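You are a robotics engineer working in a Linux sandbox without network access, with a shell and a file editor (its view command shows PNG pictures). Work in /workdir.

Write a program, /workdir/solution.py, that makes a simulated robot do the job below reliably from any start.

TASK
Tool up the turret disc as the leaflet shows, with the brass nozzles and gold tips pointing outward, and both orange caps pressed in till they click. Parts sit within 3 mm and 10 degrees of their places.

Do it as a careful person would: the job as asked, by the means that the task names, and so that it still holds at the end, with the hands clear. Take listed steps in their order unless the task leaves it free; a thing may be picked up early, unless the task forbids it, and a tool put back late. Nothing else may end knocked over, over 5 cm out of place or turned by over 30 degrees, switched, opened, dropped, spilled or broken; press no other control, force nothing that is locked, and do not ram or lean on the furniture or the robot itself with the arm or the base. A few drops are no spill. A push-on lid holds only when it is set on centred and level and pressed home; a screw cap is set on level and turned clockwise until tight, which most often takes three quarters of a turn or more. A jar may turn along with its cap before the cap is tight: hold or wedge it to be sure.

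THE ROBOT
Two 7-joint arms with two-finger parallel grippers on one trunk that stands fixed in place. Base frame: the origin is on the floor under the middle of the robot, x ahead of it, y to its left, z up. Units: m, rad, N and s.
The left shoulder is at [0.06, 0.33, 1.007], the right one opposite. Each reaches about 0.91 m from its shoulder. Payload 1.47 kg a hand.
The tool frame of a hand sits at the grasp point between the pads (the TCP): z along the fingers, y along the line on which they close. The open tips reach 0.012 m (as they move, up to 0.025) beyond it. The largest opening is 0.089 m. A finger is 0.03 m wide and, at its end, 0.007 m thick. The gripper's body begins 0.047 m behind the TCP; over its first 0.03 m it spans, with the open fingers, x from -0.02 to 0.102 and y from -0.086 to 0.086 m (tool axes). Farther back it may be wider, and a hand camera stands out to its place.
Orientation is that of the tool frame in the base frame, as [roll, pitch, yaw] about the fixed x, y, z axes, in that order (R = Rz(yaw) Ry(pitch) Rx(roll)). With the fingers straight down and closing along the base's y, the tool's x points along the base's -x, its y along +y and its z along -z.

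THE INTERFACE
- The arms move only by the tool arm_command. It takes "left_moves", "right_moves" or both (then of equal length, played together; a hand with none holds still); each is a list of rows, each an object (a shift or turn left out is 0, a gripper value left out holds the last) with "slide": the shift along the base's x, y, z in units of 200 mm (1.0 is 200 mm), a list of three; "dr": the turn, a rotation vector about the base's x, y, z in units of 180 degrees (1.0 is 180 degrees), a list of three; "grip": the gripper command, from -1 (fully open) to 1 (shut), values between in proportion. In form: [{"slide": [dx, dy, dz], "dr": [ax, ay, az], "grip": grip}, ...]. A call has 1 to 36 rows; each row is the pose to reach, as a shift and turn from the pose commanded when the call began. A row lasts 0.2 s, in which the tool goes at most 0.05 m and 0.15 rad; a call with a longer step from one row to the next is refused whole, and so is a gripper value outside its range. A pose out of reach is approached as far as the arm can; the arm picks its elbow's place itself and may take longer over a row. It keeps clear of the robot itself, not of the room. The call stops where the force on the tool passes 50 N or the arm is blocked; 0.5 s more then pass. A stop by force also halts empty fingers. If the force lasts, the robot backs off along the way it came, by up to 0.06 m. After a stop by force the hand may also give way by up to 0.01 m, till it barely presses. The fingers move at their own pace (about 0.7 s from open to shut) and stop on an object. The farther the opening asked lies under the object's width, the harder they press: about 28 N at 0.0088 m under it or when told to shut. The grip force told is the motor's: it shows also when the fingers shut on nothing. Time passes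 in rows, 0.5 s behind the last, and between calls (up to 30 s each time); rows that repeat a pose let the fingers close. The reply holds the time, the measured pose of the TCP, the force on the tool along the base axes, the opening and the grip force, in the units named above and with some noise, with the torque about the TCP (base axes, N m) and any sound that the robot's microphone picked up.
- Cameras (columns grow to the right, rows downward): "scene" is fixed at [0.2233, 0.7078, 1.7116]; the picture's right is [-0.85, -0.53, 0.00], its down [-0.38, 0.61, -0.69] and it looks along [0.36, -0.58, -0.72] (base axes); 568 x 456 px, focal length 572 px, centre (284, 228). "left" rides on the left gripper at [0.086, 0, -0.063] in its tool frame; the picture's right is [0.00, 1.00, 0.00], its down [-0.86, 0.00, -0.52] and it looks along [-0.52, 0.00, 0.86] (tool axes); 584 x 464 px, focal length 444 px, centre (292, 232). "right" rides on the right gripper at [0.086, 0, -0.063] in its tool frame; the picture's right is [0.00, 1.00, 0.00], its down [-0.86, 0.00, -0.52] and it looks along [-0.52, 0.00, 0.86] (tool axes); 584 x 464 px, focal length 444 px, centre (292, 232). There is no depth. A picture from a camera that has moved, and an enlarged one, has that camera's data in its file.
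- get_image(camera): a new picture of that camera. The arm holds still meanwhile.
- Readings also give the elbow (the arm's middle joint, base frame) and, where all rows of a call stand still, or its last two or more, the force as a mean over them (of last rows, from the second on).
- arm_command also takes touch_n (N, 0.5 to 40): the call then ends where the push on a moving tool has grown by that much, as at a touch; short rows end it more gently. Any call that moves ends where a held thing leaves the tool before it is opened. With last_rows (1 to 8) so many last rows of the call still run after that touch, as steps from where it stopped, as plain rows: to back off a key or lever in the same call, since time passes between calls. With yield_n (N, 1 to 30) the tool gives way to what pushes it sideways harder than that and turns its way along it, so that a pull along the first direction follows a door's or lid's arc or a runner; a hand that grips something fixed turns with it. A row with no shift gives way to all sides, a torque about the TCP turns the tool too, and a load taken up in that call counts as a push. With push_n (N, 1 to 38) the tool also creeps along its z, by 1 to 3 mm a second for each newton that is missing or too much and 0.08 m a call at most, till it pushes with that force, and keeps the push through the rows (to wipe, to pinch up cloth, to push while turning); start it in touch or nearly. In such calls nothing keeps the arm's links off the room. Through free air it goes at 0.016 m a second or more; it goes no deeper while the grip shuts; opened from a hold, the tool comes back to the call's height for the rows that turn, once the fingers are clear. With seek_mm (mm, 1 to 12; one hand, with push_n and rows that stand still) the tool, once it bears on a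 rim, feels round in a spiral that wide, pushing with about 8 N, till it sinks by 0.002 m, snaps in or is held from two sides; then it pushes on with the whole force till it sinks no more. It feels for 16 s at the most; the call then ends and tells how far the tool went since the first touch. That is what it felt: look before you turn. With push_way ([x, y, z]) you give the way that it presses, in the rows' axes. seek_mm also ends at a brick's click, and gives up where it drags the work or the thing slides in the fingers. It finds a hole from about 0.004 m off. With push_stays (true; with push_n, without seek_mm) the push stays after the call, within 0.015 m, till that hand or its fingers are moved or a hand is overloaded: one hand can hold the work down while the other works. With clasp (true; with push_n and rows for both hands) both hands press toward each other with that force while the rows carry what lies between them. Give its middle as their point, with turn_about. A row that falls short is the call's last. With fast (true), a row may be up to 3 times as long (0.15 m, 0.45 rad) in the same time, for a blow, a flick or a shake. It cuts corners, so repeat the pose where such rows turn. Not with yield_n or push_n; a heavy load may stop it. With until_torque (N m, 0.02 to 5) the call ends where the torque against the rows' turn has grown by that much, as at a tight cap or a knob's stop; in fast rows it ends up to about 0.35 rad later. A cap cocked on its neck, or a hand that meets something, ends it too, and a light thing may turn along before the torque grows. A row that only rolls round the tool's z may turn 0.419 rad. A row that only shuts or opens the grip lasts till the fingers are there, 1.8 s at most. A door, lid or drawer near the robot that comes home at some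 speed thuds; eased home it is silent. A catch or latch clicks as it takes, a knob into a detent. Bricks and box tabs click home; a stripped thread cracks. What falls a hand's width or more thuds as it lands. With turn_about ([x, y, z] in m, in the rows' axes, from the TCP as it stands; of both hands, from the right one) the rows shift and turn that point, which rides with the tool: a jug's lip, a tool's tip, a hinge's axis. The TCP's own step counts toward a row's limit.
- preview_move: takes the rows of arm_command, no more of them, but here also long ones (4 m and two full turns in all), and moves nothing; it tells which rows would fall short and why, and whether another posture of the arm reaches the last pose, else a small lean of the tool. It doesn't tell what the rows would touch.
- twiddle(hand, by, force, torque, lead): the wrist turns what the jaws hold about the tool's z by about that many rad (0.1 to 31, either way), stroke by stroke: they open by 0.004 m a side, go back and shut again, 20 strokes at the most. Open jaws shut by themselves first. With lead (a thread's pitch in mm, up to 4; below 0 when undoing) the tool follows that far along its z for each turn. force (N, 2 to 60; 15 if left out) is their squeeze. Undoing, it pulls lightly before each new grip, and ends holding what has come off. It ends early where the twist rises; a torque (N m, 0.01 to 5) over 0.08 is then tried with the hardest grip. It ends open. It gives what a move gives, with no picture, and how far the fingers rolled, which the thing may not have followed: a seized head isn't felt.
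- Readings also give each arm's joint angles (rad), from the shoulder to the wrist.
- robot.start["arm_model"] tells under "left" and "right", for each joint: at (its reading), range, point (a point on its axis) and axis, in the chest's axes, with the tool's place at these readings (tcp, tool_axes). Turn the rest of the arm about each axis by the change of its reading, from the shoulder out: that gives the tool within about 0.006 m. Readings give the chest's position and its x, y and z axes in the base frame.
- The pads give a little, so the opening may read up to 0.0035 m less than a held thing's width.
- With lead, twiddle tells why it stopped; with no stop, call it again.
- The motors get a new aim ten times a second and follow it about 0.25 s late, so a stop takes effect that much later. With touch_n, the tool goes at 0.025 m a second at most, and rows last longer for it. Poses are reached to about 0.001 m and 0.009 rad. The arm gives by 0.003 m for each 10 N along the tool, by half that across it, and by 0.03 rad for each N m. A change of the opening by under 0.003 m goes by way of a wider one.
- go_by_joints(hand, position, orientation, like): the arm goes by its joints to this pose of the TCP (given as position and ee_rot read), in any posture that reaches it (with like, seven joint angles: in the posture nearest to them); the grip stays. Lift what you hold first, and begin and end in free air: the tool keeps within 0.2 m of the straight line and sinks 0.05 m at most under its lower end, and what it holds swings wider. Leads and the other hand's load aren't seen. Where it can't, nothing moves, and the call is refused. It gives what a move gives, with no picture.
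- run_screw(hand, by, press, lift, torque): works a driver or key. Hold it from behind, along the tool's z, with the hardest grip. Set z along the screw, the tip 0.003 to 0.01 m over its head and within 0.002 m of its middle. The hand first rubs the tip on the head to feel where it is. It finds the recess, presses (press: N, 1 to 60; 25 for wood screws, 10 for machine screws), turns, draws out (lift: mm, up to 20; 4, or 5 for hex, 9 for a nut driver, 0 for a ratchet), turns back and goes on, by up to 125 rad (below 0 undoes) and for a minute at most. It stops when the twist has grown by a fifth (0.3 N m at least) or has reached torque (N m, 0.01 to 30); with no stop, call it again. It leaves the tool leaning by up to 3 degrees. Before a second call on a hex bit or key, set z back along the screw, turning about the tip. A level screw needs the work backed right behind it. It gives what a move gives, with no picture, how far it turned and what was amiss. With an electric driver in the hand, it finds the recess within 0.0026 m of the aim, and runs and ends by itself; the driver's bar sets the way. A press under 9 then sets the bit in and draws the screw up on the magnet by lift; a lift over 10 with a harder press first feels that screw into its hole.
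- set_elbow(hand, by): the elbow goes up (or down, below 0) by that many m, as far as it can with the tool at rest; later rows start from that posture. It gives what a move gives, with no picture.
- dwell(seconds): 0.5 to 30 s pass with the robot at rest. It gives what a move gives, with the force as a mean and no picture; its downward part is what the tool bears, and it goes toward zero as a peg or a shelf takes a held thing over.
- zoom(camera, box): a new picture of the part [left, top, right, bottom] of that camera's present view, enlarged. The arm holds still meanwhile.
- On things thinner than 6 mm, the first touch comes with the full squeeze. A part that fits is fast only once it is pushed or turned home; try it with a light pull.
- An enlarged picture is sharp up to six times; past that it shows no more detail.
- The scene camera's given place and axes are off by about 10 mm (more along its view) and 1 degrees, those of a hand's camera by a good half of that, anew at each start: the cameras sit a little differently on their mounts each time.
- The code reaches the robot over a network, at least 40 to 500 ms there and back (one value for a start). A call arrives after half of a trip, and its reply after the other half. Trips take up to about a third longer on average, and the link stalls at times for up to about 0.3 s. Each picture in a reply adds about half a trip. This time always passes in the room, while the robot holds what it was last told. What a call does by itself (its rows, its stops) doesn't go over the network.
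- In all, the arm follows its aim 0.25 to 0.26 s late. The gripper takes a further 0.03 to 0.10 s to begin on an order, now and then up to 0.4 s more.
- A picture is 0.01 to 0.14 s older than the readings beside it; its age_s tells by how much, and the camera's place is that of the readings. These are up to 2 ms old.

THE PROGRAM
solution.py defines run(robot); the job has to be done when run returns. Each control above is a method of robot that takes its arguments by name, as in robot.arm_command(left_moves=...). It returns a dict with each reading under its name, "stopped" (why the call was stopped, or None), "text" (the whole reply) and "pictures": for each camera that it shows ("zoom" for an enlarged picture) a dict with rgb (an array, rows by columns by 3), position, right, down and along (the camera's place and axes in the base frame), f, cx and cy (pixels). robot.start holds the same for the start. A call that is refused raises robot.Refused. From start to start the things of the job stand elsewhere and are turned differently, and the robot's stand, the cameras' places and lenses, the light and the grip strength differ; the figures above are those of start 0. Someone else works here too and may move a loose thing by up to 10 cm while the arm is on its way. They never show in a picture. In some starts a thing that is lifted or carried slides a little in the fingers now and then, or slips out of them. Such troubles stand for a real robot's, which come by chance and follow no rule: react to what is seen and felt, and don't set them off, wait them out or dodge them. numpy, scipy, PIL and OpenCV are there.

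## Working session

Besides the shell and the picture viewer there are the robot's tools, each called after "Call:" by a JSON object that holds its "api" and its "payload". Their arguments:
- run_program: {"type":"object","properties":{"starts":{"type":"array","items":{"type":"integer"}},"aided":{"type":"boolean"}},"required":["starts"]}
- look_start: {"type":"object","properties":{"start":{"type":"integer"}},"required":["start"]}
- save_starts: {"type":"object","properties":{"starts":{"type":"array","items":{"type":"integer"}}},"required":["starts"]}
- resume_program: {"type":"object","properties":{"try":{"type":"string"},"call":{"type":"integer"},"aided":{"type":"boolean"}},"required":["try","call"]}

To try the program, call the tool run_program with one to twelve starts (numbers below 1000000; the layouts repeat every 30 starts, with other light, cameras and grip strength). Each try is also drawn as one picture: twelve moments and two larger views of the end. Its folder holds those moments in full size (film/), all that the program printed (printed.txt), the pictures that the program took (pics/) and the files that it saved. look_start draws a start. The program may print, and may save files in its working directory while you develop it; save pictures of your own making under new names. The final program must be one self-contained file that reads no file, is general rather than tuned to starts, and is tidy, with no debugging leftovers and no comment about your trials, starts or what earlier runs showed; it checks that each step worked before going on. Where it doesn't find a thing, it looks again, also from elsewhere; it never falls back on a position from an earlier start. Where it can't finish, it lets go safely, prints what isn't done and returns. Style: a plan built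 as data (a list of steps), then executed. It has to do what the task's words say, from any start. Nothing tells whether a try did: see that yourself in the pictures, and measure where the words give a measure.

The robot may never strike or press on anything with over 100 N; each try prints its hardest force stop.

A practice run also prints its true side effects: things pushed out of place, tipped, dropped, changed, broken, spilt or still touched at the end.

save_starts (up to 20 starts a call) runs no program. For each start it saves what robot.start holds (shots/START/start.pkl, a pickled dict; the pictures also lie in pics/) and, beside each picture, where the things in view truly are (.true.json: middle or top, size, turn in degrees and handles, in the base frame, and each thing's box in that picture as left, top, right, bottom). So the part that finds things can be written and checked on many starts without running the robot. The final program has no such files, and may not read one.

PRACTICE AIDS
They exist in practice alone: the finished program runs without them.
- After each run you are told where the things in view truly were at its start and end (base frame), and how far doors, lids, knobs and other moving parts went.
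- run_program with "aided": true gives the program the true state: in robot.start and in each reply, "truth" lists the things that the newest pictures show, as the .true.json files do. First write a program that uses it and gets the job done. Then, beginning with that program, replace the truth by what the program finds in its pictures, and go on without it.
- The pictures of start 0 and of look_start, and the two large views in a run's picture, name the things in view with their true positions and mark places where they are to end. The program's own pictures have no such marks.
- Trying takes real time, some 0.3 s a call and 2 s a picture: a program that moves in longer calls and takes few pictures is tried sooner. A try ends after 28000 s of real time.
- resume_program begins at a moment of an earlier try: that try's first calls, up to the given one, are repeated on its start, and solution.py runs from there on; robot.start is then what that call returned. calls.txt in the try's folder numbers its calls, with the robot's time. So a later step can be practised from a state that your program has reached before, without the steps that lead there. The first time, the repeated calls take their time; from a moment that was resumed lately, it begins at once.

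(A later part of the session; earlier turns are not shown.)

```bash
cd /workdir; cat src/b_vision.py
```

```text
# ------------------------------------------------------------------ seeing

def ramp(value, low, high):
    return np.clip((value - low) / (high - low), 0, 1)


def colour_masks(rgb):
    """For each colour of the job, how much each pixel looks like it (0 to 1)."""
    image = cv2.GaussianBlur(rgb.astype(np.float32), (0, 0), 0.8)
    hue, _, value = cv2.split(cv2.cvtColor(image, cv2.COLOR_RGB2HSV))
    purity = (value - image.min(axis=2)) / (value + 12)
    light = value / np.percentile(value, 70)

    def tone(first, last, fade, least):
        off = np.abs((hue - (first + last) / 2 + 180) % 360 - 180) - (last - first) / 2
        return ramp(off, fade, 0) * ramp(purity, least - 0.2, least)

    blue = tone(190, 240, 15, 0.55)
    dull = np.maximum(ramp(light, 0.4, 0.25), ramp(purity, 0.33, 0.2) * ramp(light, 1.3, 0.6))
    return {"red": tone(-15, 20, 10, 0.65), "orange": tone(18, 30, 6, 0.7), "yellow": tone(40, 54, 7, 0.62),
            "green": tone(80, 160, 25, 0.5), "blue": blue,
            "dark": ramp(light, 0.5, 0.3) * (1 - blue), "silver": ramp(light, 0.3, 0.5) * (1 - blue),
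            "steel": dull * (1 - tone(100, 190, 15, 0.3))}


def sample(image, pixels, method=cv2.INTER_LINEAR):
    flat = np.asarray(pixels, np.float32).reshape(-1, 2)
    count = len(flat)
    flat = np.pad(flat, ((0, -count % 1024 + 1024), (0, 0))).reshape(-1, 1024, 2)
    values = cv2.remap(image, flat, None, method)
    return values.reshape((-1,) + image.shape[2:])[:count].reshape(pixels.shape[:-1] + image.shape[2:])


class Camera:
    """A hand camera and how it truly sits against the place that the robot reports."""

    def __init__(self, on_hand):
        self.on_hand, self.mount = on_hand, np.zeros(6)


def reported_pose(picture):
    axes = np.column_stack([picture["right"], picture["down"], picture["along"]])
    return Pose(picture["position"], Rotation.from_matrix(axes).as_matrix())


class View:
    """One picture of a hand camera."""

    def __init__(self, picture, camera, gap):
        self.camera, self.reported = camera, reported_pose(picture)
        self.hand, self.fingers = self.reported @ camera.on_hand.inverse(), Shape(*hand_shape(round(gap, 3)).solids[:4])
        self.f, self.centre = picture["f"], np.array([picture["cx"], picture["cy"]]) - 0.5
        rgb = np.asarray(picture["rgb"])
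        self.size = np.array(rgb.shape[1::-1])
        self.colours = colour_masks(rgb)
        self.image = cv2.GaussianBlur(16 * np.sqrt(rgb.astype(np.float32) + 8), (0, 0), 0.8)
        dx, dy = (cv2.Sobel(self.image, cv2.CV_32F, *order) / 8 for order in ((1, 0), (0, 1)))
        xx, yy, xy = (np.mean(a * b, axis=2) for a, b in ((dx, dx), (dy, dy), (dx, dy)))
        self.grain = np.dstack([xx - yy, 2 * xy]) / (xx + yy + 3.0 ** 2)[..., None]
        self.line_maps = {}

    @property
    def eye(self):
        return self.reported.nudged(self.camera.mount)

    def pixels(self, points):
        seen = self.eye.inward(points)
        return seen[..., :2] / np.maximum(seen[..., 2:], 1e-3) * self.f + self.centre

    def frames(self, points, margin=4):
        pixels = self.pixels(points)
        return np.all((pixels > margin) & (pixels < self.size - 1 - margin), axis=-1)

    def shows(self, points, things):
        """Whether the points are in the picture and hidden by neither the things nor the fingers."""
        eye = self.eye.p
        shown = self.frames(points)
        for shape, pose in [(self.fingers, self.hand)] + [(t.kind.shape, t.pose) for t in things]:
            way, middle = unit(points - eye), pose.outward(shape.middle) - eye
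            near = shown & (np.linalg.norm(np.cross(way, middle), axis=1) < shape.radius)
            if near.any():
                shown[near] = ~shape.hides(pose.inward(points[near]), pose.inward(eye))
        return shown

    def outline(self, thing, others=()):
        """The thing's edge points in view (its own frame), their pixels and the edges' normals there."""
        points, ways = thing.kind.shape.outline(thing.pose.inward(self.eye.p))
        world = thing.pose.outward(points)
        shown = (world[:, 2] > thing.floor - MM) & self.shows(world, [thing, *others])
        pixels = self.pixels(world[shown])
        along = self.pixels(thing.pose.outward(points[shown] + MM * ways[shown])) - pixels
        length = np.linalg.norm(along, axis=1)
        long_enough = length > 0.3 * np.max(length, initial=0)
        return points[shown][long_enough], pixels[long_enough], unit(along[long_enough])[:, ::-1] * [1, -1]

    def sideways(self, thing):
        """The two shifts of the thing that this view alone can measure."""
        return [np.r_[axis @ thing.pose.R, 0, 0, 0] for axis in self.eye.R.T[:2]]

    def surface(self, thing, prism, others, among=slice(None)):
        """Those spots on one prism of the thing that are in plain view."""
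        spots, normals = thing.pose.outward(prism.spots[among]), prism.spot_normals[among] @ thing.pose.R.T
        facing = np.sum(normals * unit(self.eye.p - spots), axis=1) > 0.25
        return spots[facing & (spots[:, 2] > thing.floor + MM) & self.shows(spots, [thing, *others])]

    def lines(self, blur):
        """For eight directions, how clearly an edge of that direction passes within `blur` pixels."""
        if blur not in self.line_maps:
            angles = np.arange(8) * np.pi / 4
            maps = np.maximum(self.grain @ np.float32([np.cos(angles), np.sin(angles)]), 0) ** 2
            if blur:
                widened = cv2.dilate(maps, cv2.getStructuringElement(cv2.MORPH_ELLIPSE, (2 * blur + 1,) * 2))
                maps = (widened + np.minimum(cv2.GaussianBlur(maps, (0, 0), 0.8 * blur) * (1 + blur / 2), 1)) / 2
            self.line_maps[blur] = (maps - 0.6 * maps.mean(axis=2, keepdims=True)).astype(np.float16)
        return self.line_maps[blur]

    def unexplained(self, colour, known):
        """The colour's mask without the known things' patches of that colour."""
        mask = self.colours[colour].copy()
        for thing in known:
            for prism in (p for p in thing.kind.shape.prisms if p.colour == colour):
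                corners = thing.pose.outward(prism.skin)
                if self.frames(corners).any():
                    patch = cv2.convexHull(np.rint(self.pixels(corners)).astype(np.int32))
                    cv2.polylines(cv2.fillConvexPoly(mask, patch, 0), [patch], True, 0, 5)
        return mask

    def edges(self, pixels, normals, reach):
        """Where the picture's edges lie within `reach` pixels of these, and which of them are clear."""
        steps = np.arange(-reach - 1, reach + 1.01, 0.25)
        line = pixels[:, None] + normals[:, None] * steps[:, None]
        beside = (normals[:, ::-1] * [1, -1])[:, None]
        profile = sum(sample(self.image, line + k * beside, cv2.INTER_CUBIC) for k in (-1, 0, 1)) / 3
        slope, steps = np.linalg.norm(profile[:, 4:] - profile[:, :-4], axis=2) / np.sqrt(3), steps[2:-2]
        peak = (slope[:, 1:-1] >= slope[:, :-2]) & (slope[:, 1:-1] >= slope[:, 2:])
        best = 1 + np.argmax(peak * np.sqrt(slope[:, 1:-1]) * np.exp(-(steps[1:-1] / reach) ** 2), axis=1)
        a, b, c = (slope[np.arange(len(best)), best + k] for k in (-1, 0, 1))
        offset = steps[best] + 0.25 * np.clip(0.5 * (a - c) / np.minimum(a - 2 * b + c, -1e-6), -1, 1)
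        return pixels + normals * offset[:, None], (b > 2.5) & (np.abs(offset) < reach)


def edge_match(thing, views, others=(), shifts=np.zeros((1, 3))):
    """How well the pictures' edges follow the thing's outline, for each shift of it (1 at best)."""
    total, count = np.zeros(len(shifts)), 0
    for view in views:
        points, _, normals = view.outline(thing, others)
        grain = sample(view.grain, view.pixels(thing.pose.outward(points) + shifts[:, None]))
        across = np.column_stack([normals[:, 0] ** 2 - normals[:, 1] ** 2, 2 * normals[:, 0] * normals[:, 1]])
        total, count = total + np.sum(grain * across, axis=(1, 2)), count + len(points)
    return total / max(count, 20)


def colour_match(thing, views, others=()):
    """How well the least matching of the thing's colours is borne out (1 at best, a little less if none is in view)."""
    seen = {}
    for prism, view in product(thing.kind.shape.prisms, views):
        if prism.colour:
            spots = view.surface(thing, prism, others)
            seen.setdefault(prism.colour, []).extend(sample(view.colours[prism.colour], view.pixels(spots)))
    return min((ramp(np.mean(values), 0, 0.4) for values in seen.values() if len(values) > 3), default=0.88 if seen else 1.0)


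FINISHES = ("dark", "silver", "blue")


def finish_match(thing, views, others=()):
    """1 unless a polished part's upward faces, which alone show its own colour, look more like another finish."""
    own, seen = thing.kind.shape.prisms[0].colour, dict.fromkeys(FINISHES, 3.0)
    for prism, view in product(thing.kind.shape.prisms, views):
        if prism.colour in FINISHES:
            pixels = view.pixels(view.surface(thing, prism, others, among=prism.spot_normals @ thing.pose.R[2] > 0.5))
            seen = {finish: count + sample(view.colours[finish], pixels).sum() for finish, count in seen.items()}
    return seen.get(own, 3.0) / max(seen.values())


def spiral_match(drill, views, others=()):
    """How much more the edges slant on a drill's flutes than on its shank; below 0 if it is the other way round."""
    shank, _, flutes, _ = drill.kind.shape.prisms
    evidence = []
    for (prism, sign), view in product(((flutes, 1), (shank, -1)), views):
        spots = view.surface(drill, prism, others, among=prism.spot_normals[:, 2] == 0)
        x, y = unit(view.pixels(spots + MM * drill.pose.R[:, 2]) - view.pixels(spots)).T
        slant = np.sum(sample(view.grain, view.pixels(spots)) * np.column_stack([2 * x * y, y * y - x * x]), axis=1)
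        evidence.extend(sign * (slant - 0.06))
    return np.sum(evidence) / max(len(evidence), 20)


def rated(thing, views, others=()):
    score = edge_match(thing, views, others)[0] * colour_match(thing, views, others)
    if thing.kind.twisted:
        score *= ramp(spiral_match(thing, views, others), -0.12, 0)
    return replace(thing, score=float(score))


X, Y, Z, YAW = np.eye(6)[[0, 1, 2, 5]]
SURE = 0.4                      # the score from which a match counts


def edge_pairs(thing, view, others, reach):
    """The thing's outline points, each with the picture's edge next to it."""
    points, pixels, normals = view.outline(thing, others)
    edges, clear = view.edges(pixels, normals, reach)
    return view, points[clear], edges[clear], normals[clear]


def adjusted(thing, pairs, freedoms, slack, cameras=()):
    """The thing moved along `freedoms` to bring the pairs together; the cameras' mounts are solved with it."""
    freedoms = np.array(freedoms)

    def misfit(values):
        move, mounts = values[:len(freedoms)] @ freedoms, values[len(freedoms):].reshape(-1, 6)
        for camera, mount in zip(cameras, mounts):
            camera.mount = mount
        pose = thing.pose.nudged(move)
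        off = [np.sum((view.pixels(pose.outward(points)) - edges) * normals, axis=1) for view, points, edges, normals in pairs]
        return np.concatenate(off + [np.ravel([move, *mounts]) / 0.05])

    first = np.concatenate([np.zeros(len(freedoms))] + [camera.mount for camera in cameras])
    values = least_squares(misfit, first, loss="cauchy", f_scale=slack, x_scale=MM, max_nfev=20).x
    misfit(values)
    return replace(thing, pose=thing.pose.nudged(values[:len(freedoms)] @ freedoms))


def fitted(thing, views, freedoms, others=(), reaches=(4, 2.5, 2)):
    """The thing moved along `freedoms` till its outline lies on the pictures' edges."""
    for reach in reaches:
        thing = adjusted(thing, [edge_pairs(thing, view, others, reach) for view in views], freedoms, reach / 6)
    return rated(thing, views, others)


def grid(half, step):
    steps = np.arange(-half, half + step / 2, step)
    return np.stack(np.meshgrid(steps, steps, [0.0], indexing="ij"), axis=-1)[:, :, 0]


def colour_spots(kind, views, heights, centre, count, known=()):
    """The points at these heights where the views agree on seeing the kind's colour, best first."""
    plane = grid(0.22, 2 * MM) + centre * [1, 1, 0]
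    masks = [view.unexplained(kind.colour, known) for view in views]
    size = np.clip(kind.mark[1] / (6 * MM), 1.5, 4)
    layers = []
    for height in heights:
        seen = [sample(mask, view.pixels(plane + UP * height)) for view, mask in zip(views, masks)]
        agreed = np.sum(seen, axis=0) - np.max(seen, axis=0)
        layers.append(cv2.GaussianBlur(agreed, (0, 0), size) - cv2.GaussianBlur(agreed, (0, 0), 4 + 2 * size))
    layers = np.array(layers)
    peaks = np.argwhere((layers == ndimage.maximum_filter(layers, (7, 11, 11))) & (layers > 0.02))
    layer, row, column = peaks[np.argsort(-layers[tuple(peaks.T)])].T
    spots = plane[row, column] + np.outer(np.asarray(heights)[layer], UP)
    return spots[np.sum([view.shows(spots, known) for view in views], axis=0) >= 2][:count]


def standing_at(kind, pivot, spot, foot, floor, views, yaws, shifts, others=()):
    """The best match for a thing of this kind that stands with its point `pivot` near the spot."""
    matches = []
    for yaw in yaws:
        pose = upright([*spot[:2], foot], yaw)
        thing = Thing(kind, pose + pose.R @ pivot * [-1, -1, 0], floor)
        scores = edge_match(thing, views, others, shifts.reshape(-1, 3))
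        matches.append(replace(thing, pose=thing.pose + shifts.reshape(-1, 3)[scores.argmax()], score=scores.max()))
    return best_of(matches)


def best_of(matches):
    return max(matches, key=lambda thing: thing.score, default=None)


def disc_in(view, disc):
    """The disc as this view alone shows it, from a camera that may sit well off its reported place."""
    layers = [(grid(36 * MM, 1.5 * MM).reshape(-1, 3) + UP * depth) @ view.eye.R.T for depth in np.arange(-48, 49, 8) * MM]
    shift = np.vstack(layers)[np.argmax([edge_match(disc, [view], (), shifts) for shifts in layers])]
    return by_its_arrow(fitted(Thing(DISC, disc.pose + shift), [view], np.eye(6), reaches=(12, 8, 4, 2)), [view])


def by_its_arrow(disc, views):
    """Of the eight turns that give the disc the same outline, the one that puts its arrow right."""
    return best_of(rated(Thing(DISC, disc.pose @ upright([0, 0, 0], station_angle(station))), views) for station in STATION_LIST)


def find_disc(views, centre):
    """The disc, found by its yellow arrow at whatever height."""
    yaws, shifts = np.radians(range(0, 360, 5)), grid(8 * MM, 2 * MM)
    guesses = [standing_at(DISC, DISC.mark[0], spot, spot[2], -np.inf, views[:1], yaws, shifts)
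               for spot in colour_spots(DISC, views, centre[2] + np.arange(-0.2, 0.2, 0.008), centre, 20)]
    seen = best_of(disc_in(views[0], guess) for guess in sorted(guesses, key=lambda thing: -thing.score)[:3])
    return seen and replace(seen, pose=upright(seen.pose.p, seen.pose.yaw))


def calibrated(disc, views):
    """The disc's place, solved together with the mounts of the cameras that took the views; the worse camera sets its score."""
    matches = [(disc_in(view, disc), view) for view in views]
    pairs = [edge_pairs(seen, view, (), 2) for seen, view in matches
             if seen.score > SURE and (disc.pose.inverse() @ seen.pose).R[0, 0] > 0.9]
    cameras = list(dict.fromkeys(view.camera for view in views))
    for slack in (20, 2, 0.3):
        disc = adjusted(disc, pairs, (X, Y, Z, YAW), slack, cameras)
    return replace(disc, score=min(rated(disc, [view for view in views if view.camera is camera]).score for camera in cameras))


def find_slab(kind, views, centre, table, others):
    yaws, shifts = np.radians(range(0, 180, 3)), grid(24 * MM, 2 * MM)
    guess = standing_at(kind, np.zeros(3), centre, table, table, views, yaws, shifts, others)
    return fitted(guess, views, (X, Y, YAW), others)


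def at_place(part, place, tolerance=3.5 * MM):
    off = place.pose.inverse() @ part.pose
    turned = part.kind.keyed and abs(off.yaw) > np.radians(9)
    return np.linalg.norm(part.middle - place.middle) < tolerance and off.tilt < np.radians(8) and not turned


def right_way_up(part, views, others=()):
    """Whether the part would match no better if turned end for end about its coloured patch; a drill's outline can't tell."""
    turned = replace(part, pose=part.pose @ Pose(2 * part.kind.mark[0] * UP, turn([np.pi, 0, 0])))
    return part.kind.stage == "drill" or fitted(turned, views, (X, Y, Z), others).score < 1.05 * part.score


def stands_upright(part, views):
    """Whether the part matches about as well upright as in any other pose about its coloured patch."""
    poses = [part.pose, *guesses_by_colour(part.kind, views, [part.pose.outward(part.kind.mark[0])])]
    own, *rivals = (fitted(replace(part, pose=pose), views, np.eye(6)) for pose in poses)
    beaten = any(rival.score > 1.15 * own.score and not at_place(rival, part, 5 * MM) for rival in rivals)
    return at_place(own, part, 5 * MM) and not beaten and right_way_up(part, views)


def find_racked(views, centre, table, known, earlier):
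    """The parts that stand in racks, where they were `earlier` or elsewhere; each spot goes to the kind that matches it best."""
    matches = []
    for kind in KINDS.values():
        foot, pivot = table + kind.racked[0], kind.mark[0]
        yaws = np.radians(range(0, 360, 15)) if kind.keyed else [0]
        spots = [*colour_spots(kind, views, [foot + pivot[2]], centre, 14, known),
                 *(part.pose.outward(pivot) for part in earlier if part.kind is kind)]
        for spot in (spot for spot in spots if sum(view.frames(spot) for view in views) >= len(views) - 1):
            guess = standing_at(kind, pivot, spot, foot, foot + kind.racked[1], views, yaws, grid(12 * MM, 2 * MM))
            if guess.score > SURE / 2:
                match = fitted(guess, views, (X, Y, YAW) if kind.keyed else (X, Y))
                matches.append(replace(match, score=match.score * finish_match(match, views)))
    found = []
    for match in sorted(matches, key=lambda thing: -thing.score):
        if match.score > SURE and all(np.linalg.norm((match.middle - other.middle)[:2]) > 0.025 for other in found):
            if stands_upright(match, views):
                found.append(match)
    return found


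# ------------------------------------------------------------------ seeing a part in any pose

def likeness(shape, places, axes, views, blur, thin):
    """A quick score for many poses of a shape at once, from every `thin`th edge point, heedless of what hides what."""
    points, ways, first, second, sharp = (getattr(shape, name)[::thin] for name in ("points", "ways", "first", "second", "sharp"))
    sums = {}

    def add(name, which, values, weights):
        sums[name] = sums.get(name, 0) + np.array([np.bincount(which, w, len(places)) for w in (values * weights, weights)])

    def project(view, turns, origins, local):
        seen = np.einsum("kij,kj->ki", turns, local) + origins
        column, row = np.clip(np.rint(seen[:, :2] / seen[:, 2:] * view.f + view.centre), 0, view.size - 1).astype(int).T
        return seen, row, column

    for view in views:
        turns, origins = view.eye.R.T @ axes, view.eye.inward(places)
        eyes = -np.einsum("nji,nj->ni", turns, origins)
        a, b = (eyes @ normals.T > np.sum(normals * points, axis=1) for normals in (first, second))
        which, shown = np.nonzero((a ^ b) | (sharp & a & b))
        seen, row, column = project(view, turns[which], origins[which], points[shown])
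        way = np.einsum("kij,kj->ki", turns[which], ways[shown])
        way = way[:, :2] - seen[:, :2] * way[:, 2:] / seen[:, 2:]
        direction = np.rint(np.arctan2(-way[:, 0], way[:, 1]) * 8 / np.pi).astype(int) % 8
        add("edge", which, view.lines(blur)[row, column, direction], np.linalg.norm(way, axis=1))
        for prism in (p for p in shape.prisms if p.colour):
            some = slice(None, None, max(1, len(prism.spots) // 40))
            which, shown = np.nonzero(unit(eyes) @ prism.spot_normals[some].T > 0.25)
            _, row, column = project(view, turns[which], origins[which], prism.spots[some][shown])
            add(prism.colour, which, view.colours[prism.colour][row, column], np.ones(len(which)))
    edge, *tints = (total / np.maximum(weight, 1) for total, weight in sums.values())
    return edge * (0.4 + 0.6 * np.mean(tints, axis=0))


RANDOM = np.random.default_rng(0)
# poses kept, offspring of each, their scatter in degrees and in mm, blur, thinning
GENERATIONS = ((60, 30, 14, 4, 4, 3), (24, 40, 8, 2.5, 3, 3), (12, 60, 5, 1.5, 1, 2),
               (6, 80, 3, 1, 0, 2), (4, 80, 1.5, 0.5, 0, 2))


def bred(kind, views, pivot, spots, axes):
    """The best poses that come of scattering the best of these again and again; the part's `pivot` is at the spots."""
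    score = likeness(kind.shape, spots - axes @ pivot, axes, views, 6, 4)
    for keep, brood, degrees, mm, blur, thin in GENERATIONS:
        parents = np.repeat(np.argsort(-score)[:keep], brood)
        shift, twist = RANDOM.normal(size=(2, len(parents), 3)) * RANDOM.uniform(0.2, 1, (len(parents), 1))
        shift[::brood] = twist[::brood] = 0
        spots, axes = spots[parents] + shift * mm * MM, axes[parents] @ turn(twist * np.radians(degrees) * [0.7, 0.7, 2])
        score = likeness(kind.shape, spots - axes @ pivot, axes, views, blur, thin).reshape(-1, brood)
        best = np.arange(len(score)) * brood + score.argmax(axis=1)
        spots, axes, score = spots[best], axes[best], score.max(axis=1)
    return [Pose(spot - R @ pivot, R) for spot, R in zip(spots, axes)]


def spins(count):
    return turn(np.outer(RANDOM.uniform(-np.pi, np.pi, count), UP))


def guesses_by_colour(kind, views, spots):
    count = 3000 if kind.keyed else 1000
    for spot in spots:
        axes = Rotation.random(count, RANDOM).as_matrix()
        yield from bred(kind, views, kind.mark[0], RANDOM.normal(spot, 2 * MM, (count, 3)), axes)


def guesses_for_holder(kind, views, centre, known):
    """A holder may lie on its nozzle, so it is also looked for wherever the surfaces look like steel."""
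    for corner in grid(0.1, 0.2).reshape(-1, 3):
        spots = grid(0.1, 2 * MM).reshape(-1, 3) + (centre + corner) * [1, 1, 0]
        for thing in known:
            under = thing.kind.shape.hides(thing.pose.inward(spots), thing.pose.inward(centre + 100 * UP))
            spots[under, 2] = thing.skin[:, 2].max()
        spots += UP * 0.021
        spots = spots[sum(view.shows(spots, known) * sample(view.colours["steel"], view.pixels(spots)) for view in views) > 1.5]
        if len(spots):
            tilts, quarters = np.radians(RANDOM.choice([90, 90, 105, 170], 8000)), RANDOM.integers(4, size=8000) * np.pi / 2
            axes = spins(8000) @ turn(np.outer(tilts, [0, 1, 0])) @ turn(np.outer(quarters, UP))
            yield from bred(kind, views, UP * 0.049, RANDOM.choice(spots, 8000), axes)


def guesses_like(thing, views):
    """The thing as it is, spun about its axis, slid along it and turned end for end."""
    yield thing.pose
    for flip, pivot in product((0, np.pi), (thing.kind.shape.middle * UP, thing.kind.mark[0] * UP)):
        axes = thing.pose.R @ turn([flip, 0, 0]) @ spins(600) @ turn(RANDOM.normal(0, 0.1, (600, 3)))
        spots = thing.pose.outward(RANDOM.normal(pivot, [2 * MM, 2 * MM, 6 * MM], (600, 3)))
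        yield from bred(thing.kind, views, pivot, spots, axes)[:2]


def judged(kind, pose, views, known):
    """The guess fitted; it scores only if enough of it is seen, it rests on something and it enters nothing but a hole."""
    thing = fitted(Thing(kind, pose), views, np.eye(6), known, reaches=(3, 2))
    seen = sum(len(view.outline(thing, known)[0]) for view in views)
    whole = sum(len(kind.shape.outline(thing.pose.inward(view.eye.p))[0]) for view in views)
    room = np.min([other.distance(thing.skin) for other in known], axis=0)
    lowest = thing.skin[:, 2] < thing.skin[:, 2].min() + 0.04
    in_hole = lowest & (np.abs(kind.shape.skin[:, 2] - kind.mark[0][2]) > 5 * MM) & (abs(thing.pose.R[2, 2]) > 0.35)
    apart = min(np.linalg.norm(thing.middle - other.middle) for other in known)
    possible = (room.min() < 5 * MM and apart > 0.012) * ramp(room[~in_hole].min(), -14 * MM, -5 * MM)
    return replace(thing, score=thing.score * ramp(seen / whole, 0, 0.4) * finish_match(thing, views, known) * possible)


def find_stray(kind, views, centre, table, known, hunch=None):
    """The best match for a part that is none of the known things, however it lies."""
    spots = colour_spots(kind, views, table + np.arange(0.004, 0.17, 0.005), centre, 10, known)
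    guesses = list(guesses_by_colour(kind, views, spots))
    if hunch:
        guesses += guesses_like(hunch, views)
    elif kind.stage == "holder":
        guesses += guesses_for_holder(kind, views, centre, known)
    matches = sorted((judged(kind, pose, views, known) for pose in guesses), key=lambda thing: -thing.score)
    return best_of(judged(kind, pose, views, known) for match in matches[:2] for pose in guesses_like(match, views))


def find_held(part, hand, gap, views):
    """The part, which was last known to be here, as it sits between this hand's pads now."""
    kind, closing = part.kind, hand.R[:, 1]
    pivot = part.pose.inward(hand.outward(PINCH)) * UP
    guesses, matches = [part.pose], []
    for swivel in np.radians([0, 0, -60, 60, -120, 120]):
        axes = turn(np.outer(RANDOM.normal(swivel, 0.4, 2000), closing)) @ part.pose.R @ spins(2000)
        slides = RANDOM.normal(0, [6 * MM, 0, 6 * MM], (2000, 3)) @ hand.R.T + axes[:, :, 2] * RANDOM.normal(0, 8 * MM, (2000, 1))
        guesses += bred(kind, views, pivot, part.pose.outward(pivot) + slides, axes)[:3]
    fingers = [Thing(Kind("hand", Shape(*hand_shape(round(gap, 3)).solids[:5])), hand)]
    for pose in guesses:
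        level = turn(np.cross(closing, pose.R[:, 2]) * (closing @ pose.R[:, 2])) @ pose.R
        pose = Pose(pose.outward(pivot) - level @ pivot, level)
        freedoms = [X, Y, Z, np.r_[0, 0, 0, closing @ level]] + [YAW] * kind.keyed
        match = fitted(Thing(kind, pose), views, freedoms, fingers, reaches=(8, 5, 3, 2))
        off_centre = (match.pose.p - part.pose.p) @ closing
        if abs(off_centre) < 5 * MM and match.distance(hand.outward(PINCH)) < 0.02:
            matches.append(replace(match, pose=match.pose + -off_centre * closing))
    return best_of(matches)
```

```bash
cd /workdir; cat src/c_arm.py src/d_plan.py
```

```text
# ------------------------------------------------------------------ moving

FULL_STRETCH = 0.640            # from the shoulder to the wrist's bend, a little short of the limit
FULL_ROLL = np.radians(176)


class Retry(Exception):
    """What was just tried has failed."""


class GiveUp(Exception):
    """The job can't go on."""


class Stance(Pose):
    """A pose of the hand: fingers down and camera toward an unwrapped heading, then swung about a level axis."""

    def __init__(self, p, heading, swing):
        super().__init__(p, turn(swing) @ hand_axes(heading, 0))
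        self.heading, self.swing = heading, np.array(swing, float)

    def __add__(self, shift):
        return Stance(self.p + shift, self.heading, self.swing)

    def at_height(self, z):
        return self + UP * (z - self.p[2])

    def drawn_back(self, length):
        return self + -length * self.R[:, 2]

    def toward(self, goal, share):
        ends = (self.p, goal.p), (self.heading, goal.heading), (self.swing, goal.swing)
        return Stance(*(a + share * (b - a) for a, b in ends))


def leaning(p, heading, lean):
    """The stance whose fingers close level and lean toward the camera's side."""
    return Stance(p, heading, lean * np.array([np.sin(heading), -np.cos(heading), 0]))


def between(start, goal, step=0.03, eased=True):
    """The stances of a straight move, one for each row."""
    angle = np.hypot(goal.heading - start.heading, np.linalg.norm(goal.swing - start.swing))
    rows = max(np.linalg.norm(goal.p - start.p) / step, angle / 0.09)
    shares = np.linspace(0, 1, int(rows) + (3 if eased else 2))[1:]
    return [start.toward(goal, s * s * (3 - 2 * s) if eased else s) for s in shares]


class Arm:
    """One arm: its latest readings, the stance that it is told to hold and its camera."""

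    def __init__(self, robot, side):
        self.robot, self.side, self.sign = robot, side, 1 if side == "left" else -1
        start = robot.start
        self.shoulder = np.array(start["chest position"]) + np.array([0.06, 0.33 * self.sign, 0]) @ np.array(start["chest axes"])
        self.heard_click = False
        self.read(start)
        self.camera = Camera(self.pose.inverse() @ reported_pose(start["pictures"][side]))
        self.rest = leaning(self.shoulder + [0.44, 0.05 * self.sign, 0.045], 0.0, np.radians(20))
        self.stance = self.aim = self.stance_of(self.pose)
        self.moves_since_contact = 0

    def read(self, reply):
        axes = Rotation.from_euler("xyz", reply[f"{self.side}_ee_rot"]).as_matrix()
        self.pose = Pose(reply[f"{self.side}_position"], axes)
        self.gap, self.stopped = reply[f"{self.side}_finger_gap"], reply["stopped"] or ""
        self.heard_click |= "snap" in str(reply.get("heard"))

    def facing(self, p, swing, heading):
        """The stance whose fingers are swung toward the other arm."""
        return Stance(p, heading, [-self.sign * swing, 0, 0])

    def bearing(self, point):
        return np.arctan2(*(point - self.shoulder)[1::-1])

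    def stretch(self, pose):
        fingers = pose.R[:, 2]
        home = self.shoulder - (pose.p - 0.247 * fingers)
        return np.linalg.norm(home - 0.076 * unit(home - fingers * (home @ fingers)))

    def roll(self, stance):
        return stance.heading - self.bearing(stance.p - 0.247 * stance.R[:, 2])

    def stance_of(self, pose):
        """The pose as a stance, with its heading on the side that the wrist can roll to."""
        fingers = pose.R[:, 2]
        swing = unit(np.cross(-UP, fingers)) * np.arccos(np.clip(-fingers[2], -1, 1))
        ahead = self.bearing(pose.p - 0.247 * fingers)
        return Stance(pose.p, ahead + wrap(Pose(R=turn(-swing) @ pose.R).yaw - ahead), swing)

    def within_reach(self, stance):
        """The stance, drawn toward the shoulder as far as the arm's length asks."""
        while self.stretch(stance) > FULL_STRETCH and np.linalg.norm((stance.p - self.shoulder)[:2]) > 0.3:
            stance = stance + 2 * MM * unit((self.shoulder - stance.p) * [1, 1, 0])
        return stance

    def viewpoint(self, target, heading, lean, distance):
        """The stance from which the camera looks at the target."""
        camera = Pose(R=hand_axes(heading, lean)) @ self.camera.on_hand
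        return self.within_reach(leaning(target - distance * camera.R[:, 2] - camera.p, heading, lean))

    def take_rest_posture(self):
        orientation = Rotation.from_matrix(self.rest.R).as_euler("xyz")
        self.read(self.robot.go_by_joints(hand=self.side, position=self.rest.p.tolist(), orientation=orientation.tolist(),
                                          like=[0, -0.2, 0, 1.9, 0, 1.0, 0]))
        self.stance = self.aim = self.rest
        self.moves_since_contact = 8

    def command(self, stances, opening=None, **options):
        """One call of rows. Rows count from the pose last commanded, so that is kept track of as `aim`."""
        rows = [{"slide": ((stance.p - self.aim.p) / 0.2).tolist(), "dr": (rotvec(stance.R @ self.aim.R.T) / np.pi).tolist()}
                for stance in stances]
        if opening is not None:
            rows[0]["grip"] = float(np.clip(1 - 2 * opening / WIDEST, -1, 1))
        self.read(self.robot.arm_command(**{f"{self.side}_moves": rows}, **options))
        self.stance = self.aim = stances[-1]
        off, twist = self.pose.p - self.aim.p, rotvec(self.pose.R @ self.aim.R.T)
        if self.stopped or "push_n" in options or np.linalg.norm(off) > 0.016 or np.linalg.norm(twist) > 0.08:
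            self.stance = self.aim = self.stance_of(self.pose)
            self.moves_since_contact = 0
        return self.stance is stances[-1]

    def follow(self, stances, opening=None):
        """Runs through the stances in free air."""
        stances = stances + stances[-1:]
        for first in range(0, len(stances), 24):
            if not self.command(stances[first:first + 24], opening):
                raise Retry(f"the {self.side} arm did not get there ({self.stopped or 'out of reach'})")
        self.moves_since_contact += 1
        off, twist = self.pose.p - self.aim.p, rotvec(self.pose.R @ self.aim.R.T)
        share = 1 if np.linalg.norm(off) > 3.5 * MM else 1 / (1 + min(self.moves_since_contact, 8))
        self.aim = Pose(self.aim.p + share * off, turn(share * np.clip(twist, -0.01, 0.01)) @ self.aim.R)

    def move(self, goal, step=0.02):
        self.follow([self.within_reach(stance) for stance in between(self.stance, goal, step)], None)

    def feel(self, goal, way, newtons, step=4 * MM):
        """Goes this way to the goal, or till the push on the hand has grown by so much."""
        start, settled = goal + way * ((self.stance.p - goal.p) @ way), self.moves_since_contact
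        self.command([self.within_reach(stance) for stance in between(start, goal, step, eased=False)], touch_n=newtons)
        if "as much as was asked" in self.stopped:
            self.stance = self.aim = goal + way * ((self.pose.p - goal.p) @ way)
            self.moves_since_contact = settled

    def open_to(self, opening):
        self.command([self.stance] * 2, opening)

    def look(self):
        return View(self.robot.get_image(camera=self.side)["pictures"][self.side], self.camera, self.gap)


# ------------------------------------------------------------------ planning

@dataclass(frozen=True)
class Step:
    kind: Kind
    station: int

    def __str__(self):
        return f"{self.kind.name} at station {self.station}"


def make_plan():
    return [Step(KINDS[name], station) for stage in LEAFLET_STAGES
            for station, names in STATION_LIST.items() for name in names if KINDS[name].stage == stage]


OPENINGS = {0.022: 0.0, 0.012: 0.3, 0.006: 0.8}     # over a part's width to take it, and what each costs
OPEN_TO_LEAVE = 0.012
HOVER = 0.022                                       # of a part's foot over the rim of its hole
PAD = 0.015                                         # half a pad's width
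STEEL = 77e3                                        # N in a cubic metre
FIRM_TORQUE = 0.075                                 # N m that the pads can be trusted with
STEEPEST = np.radians(42)                           # of the fingers against the plumb line, near the table


@dataclass(frozen=True, eq=False)
class Grip:
    """The hand's pose in a part's frame, the width between the pads and how poor a grip it is."""
    pose: Pose
    width: float
    cost: float
    lean: float


def span(kind, low, high, heading):
    """The width of this stretch of a part along the line on which the hand closes, and where its middle is."""
    points = np.vstack([solid.points for solid in kind.shape.solids])
    across = points[(points[:, 2] >= low * MM) & (points[:, 2] <= high * MM)] @ [-np.sin(heading), np.cos(heading), 0]
    return np.ptp(across), (across.max() + across.min()) / 2


@cache
def seating_grips(kind):
    """The grips from above, which leave the foot free to go into its hole."""
    grips = []
    for low, back, headings in kind.pinches:
        for heading, lean in product(headings, np.radians([10, 15, 20, 25])):
            width, aside = span(kind, low, np.inf, heading)
            corner = upright([0, 0, 0], heading) @ Pose([-back * MM, aside, low * MM], hand_axes(0, lean))
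            pose = corner @ Pose([PAD, 0, -finger_length(width)])
            grips.append(Grip(pose, width, 20 * (lean - np.radians(15)) ** 2, lean))
    return grips


@cache
def spare_grips(kind):
    """The grips from any side. Those that leave no room for the other hand's seating grip cost more."""
    grips, free_from = [], min(low for low, _, _ in kind.pinches) * MM
    for low, high, headings in kind.zones:
        spans = [span(kind, low, high, heading) for heading in headings]
        width, aside = spans[0]
        axis = np.outer(np.arange(low, high) + 0.5, UP) * MM
        skin = upright([0, 0, 0], headings[0]).inward(kind.shape.skin)
        wider = skin[np.abs(skin[:, 1] - aside) > width / 2 + MM]
        heights = np.arange(low - 12, high + 13, 3 if high - low < 40 else 8) * MM
        for lean, past, height in product(np.radians(range(-165, 181, 15)), (0.0028, 0.0045, 0.0065, 0.010, 0.015), heights):
            tips = Pose([np.copysign(1, lean) * (past - PAD * abs(np.cos(lean))), 0, height], hand_axes(0, lean))
            on_pad, off_pad = (np.minimum(PAD - np.abs(x), -z) for x, _, z in (tips.inward(axis).T, tips.inward(wider).T))
            purchase, margin = np.clip(on_pad, 0, 5 * MM).sum() / MM, -off_pad.max(initial=-1)
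            if purchase > 12 and margin > MM:
                blocks = tips.outward([[x, 0, z] for x in (-PAD, PAD) for z in (0, -0.025)])[:, 2].max() > free_from - 3 * MM
                cost = 1.5 * ramp(purchase, 80, 10) + 0.6 * ramp(margin, 3 * MM, MM) + 1.5 * blocks
                hand = tips @ Pose([0, 0, -finger_length(width)])
                grips += [Grip(upright([0, 0, 0], heading) @ (hand + [0, across, 0]), size, cost, lean)
                          for heading, (size, across) in zip(headings, spans)]
    return grips


def cheapest(options, extra):
    """Of (cost, option) pairs the one that is cheapest with its `extra` cost, which is worked out only where it can matter."""
    least, best = np.inf, None
    for cost, option in sorted(options, key=lambda pair: pair[0]):
        if cost >= least:
            break
        total = cost + extra(option, least - cost)
        if total < least:
            least, best = total, option
    return least, best


def steepness(pose):
    return np.arccos(np.clip(-pose.R[2, 2], -1, 1))


def strain(arm, stance, rise=0.0):
    """What it costs the arm to work in this stance and to rise from it; infinite where it can't."""
    stretch = max(arm.stretch(stance), arm.stretch(stance + UP * rise))
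    roll = abs(arm.roll(stance)) + 0.6 * ramp(steepness(stance), STEEPEST, np.pi / 2)
    return np.inf if stretch > FULL_STRETCH or roll > FULL_ROLL else ramp(stretch, 0.58, FULL_STRETCH) + 3 * (roll / np.pi) ** 2


def crowding(pose, gap, things):
    """What it costs to have the hand so near these things; infinite where it would more than graze one."""
    room = gaps(hand_shape(round(gap, 3)), pose, things)
    return np.inf if room.min() < -MM else np.sum(ramp(room, 0.012, 0) ** 2 + 4 * ramp(room, MM, -MM))


def tried_before(stance, failed):
    return 2 * sum(np.linalg.norm(stance.p - old.p) < 0.02 and np.linalg.norm(stance.R - old.R) < 0.4 for old in failed)


def sag(part, hand):
    """What it costs to hold the part so that its weight tries to swivel it between the pads."""
    shape = part.kind.shape
    lever = part.pose.R @ (shape.centre - part.pose.inward(hand.outward(PINCH)) * UP)
    return (STEEL * shape.volume * (np.cross(lever, UP) @ hand.R[:, 1]) / FIRM_TORQUE) ** 2


def seating(hold, place, things):
    """The cost and the stance of the best way to have the part, so held, at its place."""
    hands = [place.pose @ upright([0, 0, 0], yaw) @ hold.load.pose.inverse() for yaw in ([0] if place.kind.keyed else ALL_ROUND)]
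    stances = [hold.arm.stance_of(hand) for hand in hands if steepness(hand) < STEEPEST]
    return cheapest([(strain(hold.arm, stance, place.kind.seated[1] + 0.008), stance) for stance in stances],
                    lambda stance, _: crowding(stance, hold.gap + OPEN_TO_LEAVE, things))


@dataclass(eq=False)
class Errand:
    """One way for an arm to take a part from among the things `around`."""
    arm: Arm
    part: Thing
    grip: Grip
    around: list
    spare: float = None         # how much wider than the part the fingers come

    @cached_property
    def stance(self):
        return self.arm.stance_of(self.part.pose @ self.grip.pose)

    @property
    def hold(self):
        """The hold that is to come of it."""
        return Hold(self.arm, Thing(self.part.kind, self.grip.pose.inverse()), self.grip.width)


@dataclass
class Hold:
    """The part in a hand: `load` has its pose in the tool frame, which holds good while `known`."""
    arm: Arm
    load: Thing
    gap: float
    known: bool = True
    doubts: int = 0

    def at(self, hand):
        """The part with the hand in this pose."""
        return Thing(self.load.kind, hand @ self.load.pose)


def best_errand(options, place, things, failed):
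    """The least awkward of (cost, errand) pairs, or None. With a place, the part has to be seated there by the same grip."""
    seatings = {}

    def extra(errand, budget):
        arm, part, grip, stance = errand.arm, errand.part, errand.grip, errand.stance
        cost = strain(arm, stance, part.kind.racked[1] + 0.008) + 0.6 * sag(part, stance) + tried_before(stance, failed)
        if place and cost < budget:
            key = arm, grip if part.kind.keyed else grip.lean
            if key not in seatings:
                seatings[key] = seating(errand.hold, place, [thing for thing in things if thing is not part])[0]
            cost += seatings[key]
        if cost >= budget or np.isinf(crowding(stance, grip.width, errand.around)) or \
                gaps(hand_shape(round(grip.width + 6 * MM, 3)), stance, [part]).min() < 0.5 * MM:
            return np.inf
        crowded, errand.spare = cheapest([(price, spare) for spare, price in OPENINGS.items()],
                                         lambda spare, _: crowding(stance, grip.width + spare, errand.around))
        return cost + crowded

    return cheapest(options, extra)[1]


def pick_ups(arms, part, grips, things):
    """The errands that take the part where it is."""
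    around = [thing for thing in things if thing is not part]
    fingers = np.array([grip.pose.R[:, 2] for grip in grips]) @ part.pose.R.T
    leans = np.arccos(np.clip(-fingers[:, 2], -1, 1))
    return [(grip.cost + ramp(lean, np.radians(15), STEEPEST) ** 2, Errand(arm, part, grip, around))
            for grip, lean in zip(grips, leans) if lean < STEEPEST for arm in arms]


SHOWING = np.radians(50)        # the swing of a hand that holds a part out to the other
PITCHES = turn(np.outer(np.radians(range(-165, 181, 15)), [0, 1, 0]))


def meeting_axes(giver, taking):
    """The giver's axes in which both hands lean toward each other alike; `taking` is the taker's z in the giver's frame."""
    if not np.radians(70) < np.arccos(np.clip(taking[2], -1, 1)) < np.radians(178):
        return []
    down, over = unit(UP + taking), unit(taking - UP) * giver.sign
    axes = PITCHES @ np.array([np.cross(down, over), over, -down])
    return axes[(np.abs(axes[:, 0, 2]) < 0.25) & (axes[:, 2, 2] < 0.25)]


def hand_overs(hold, taker, grips, meeting):
    """The errands that take the part out of the other hand."""
    giver = hold.arm
    hands = [Kind("hand", hand_shape(round(hold.gap + more, 3))) for more in (0, OPEN_TO_LEAVE)]
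    start = giver.facing(meeting, SHOWING, 0.0)

    @cache
    def showings(taking):
        found = []
        for stance in (giver.stance_of(Pose(meeting, axes)) for axes in meeting_axes(giver, np.array(taking))):
            on_the_way = [start.toward(stance, share) for share in (0.5, 0.75, 1)]
            worst = max(sag(hold.at(hand), hand) for hand in on_the_way)
            if abs(stance.heading) < np.radians(135) and worst < 1:
                awkward = (steepness(stance) - SHOWING) ** 2 / 0.3 + (stance.heading / np.pi) ** 2 + 2 * abs(stance.R[0, 2])
                found.append((awkward + 3 * worst, stance))
        return found

    return [(grip.cost + cost, Errand(taker, hold.at(hand), grip, [Thing(kind, hand) for kind in hands]))
            for grip in grips for cost, hand in showings(tuple(np.round(hold.load.pose.R @ grip.pose.R[:, 2], 6)))]


def alike(one, other):
    return one.arm is other.arm and np.linalg.norm(one.grip.pose.R - other.grip.pose.R) < 0.6


STROKE = 0.016                  # of the fingertips over a part, which rolls half as far


def best_nudge(arms, part, things, failed):
    """The arm, the stance and the way in which shut fingertips, set on the part, draw it into the open."""
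    around, skin, options = [thing for thing in things if thing is not part], part.skin, []
    bearing = np.arctan2(*part.pose.R[1::-1, 2])
    for arm, quarter in product(arms, range(4)):
        way = turn(UP * (bearing + quarter * np.pi / 2))[:, 0]
        moved = part.pose + way * STROKE
        beyond = np.linalg.norm((part.middle + way * STROKE - arm.shoulder)[:2]) - 0.62
        hemmed_in = np.sum(ramp(gaps(part.kind.shape, moved, around), 0.03, -0.005))
        outcome = 2 * hemmed_in + 100 * max(beyond - 0.1, 0) + 10 * abs(beyond) + (quarter % 2 == 0)
        outward = arm.bearing(part.middle)
        for along, heading, lean in product((0, -0.3, 0.3), range(4), np.radians([0, 10, 20, 30])):
            point = part.pose.outward(part.kind.shape.middle * [1, 1, 1 + along])
            point[2] = skin[np.linalg.norm((skin - point)[:, :2], axis=1) < 0.012, 2].max(initial=point[2])
            stance = arm.stance_of(Stance(point, bearing + heading * np.pi / 2, leaning(point, outward, lean).swing))
            corners = np.array([[x, y, finger_length(0)] for x in (-PAD, PAD) for y in (-0.007, 0.007)]) @ stance.R.T
            stance = stance + -(corners[np.argsort(corners @ way)[:2]].mean(axis=0) + 4 * MM * way)
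            cost = outcome + abs(along) + lean + strain(arm, stance, 0.03) + tried_before(stance, failed)
            options.append((cost, (arm, stance, way)))

    def extra(nudge, _):
        _, stance, way = nudge
        return sum(crowding(stance + way * gone, 0.0, around) for gone in (0, 1.5 * STROKE)) / 4

    return cheapest(options, extra)[1]
```

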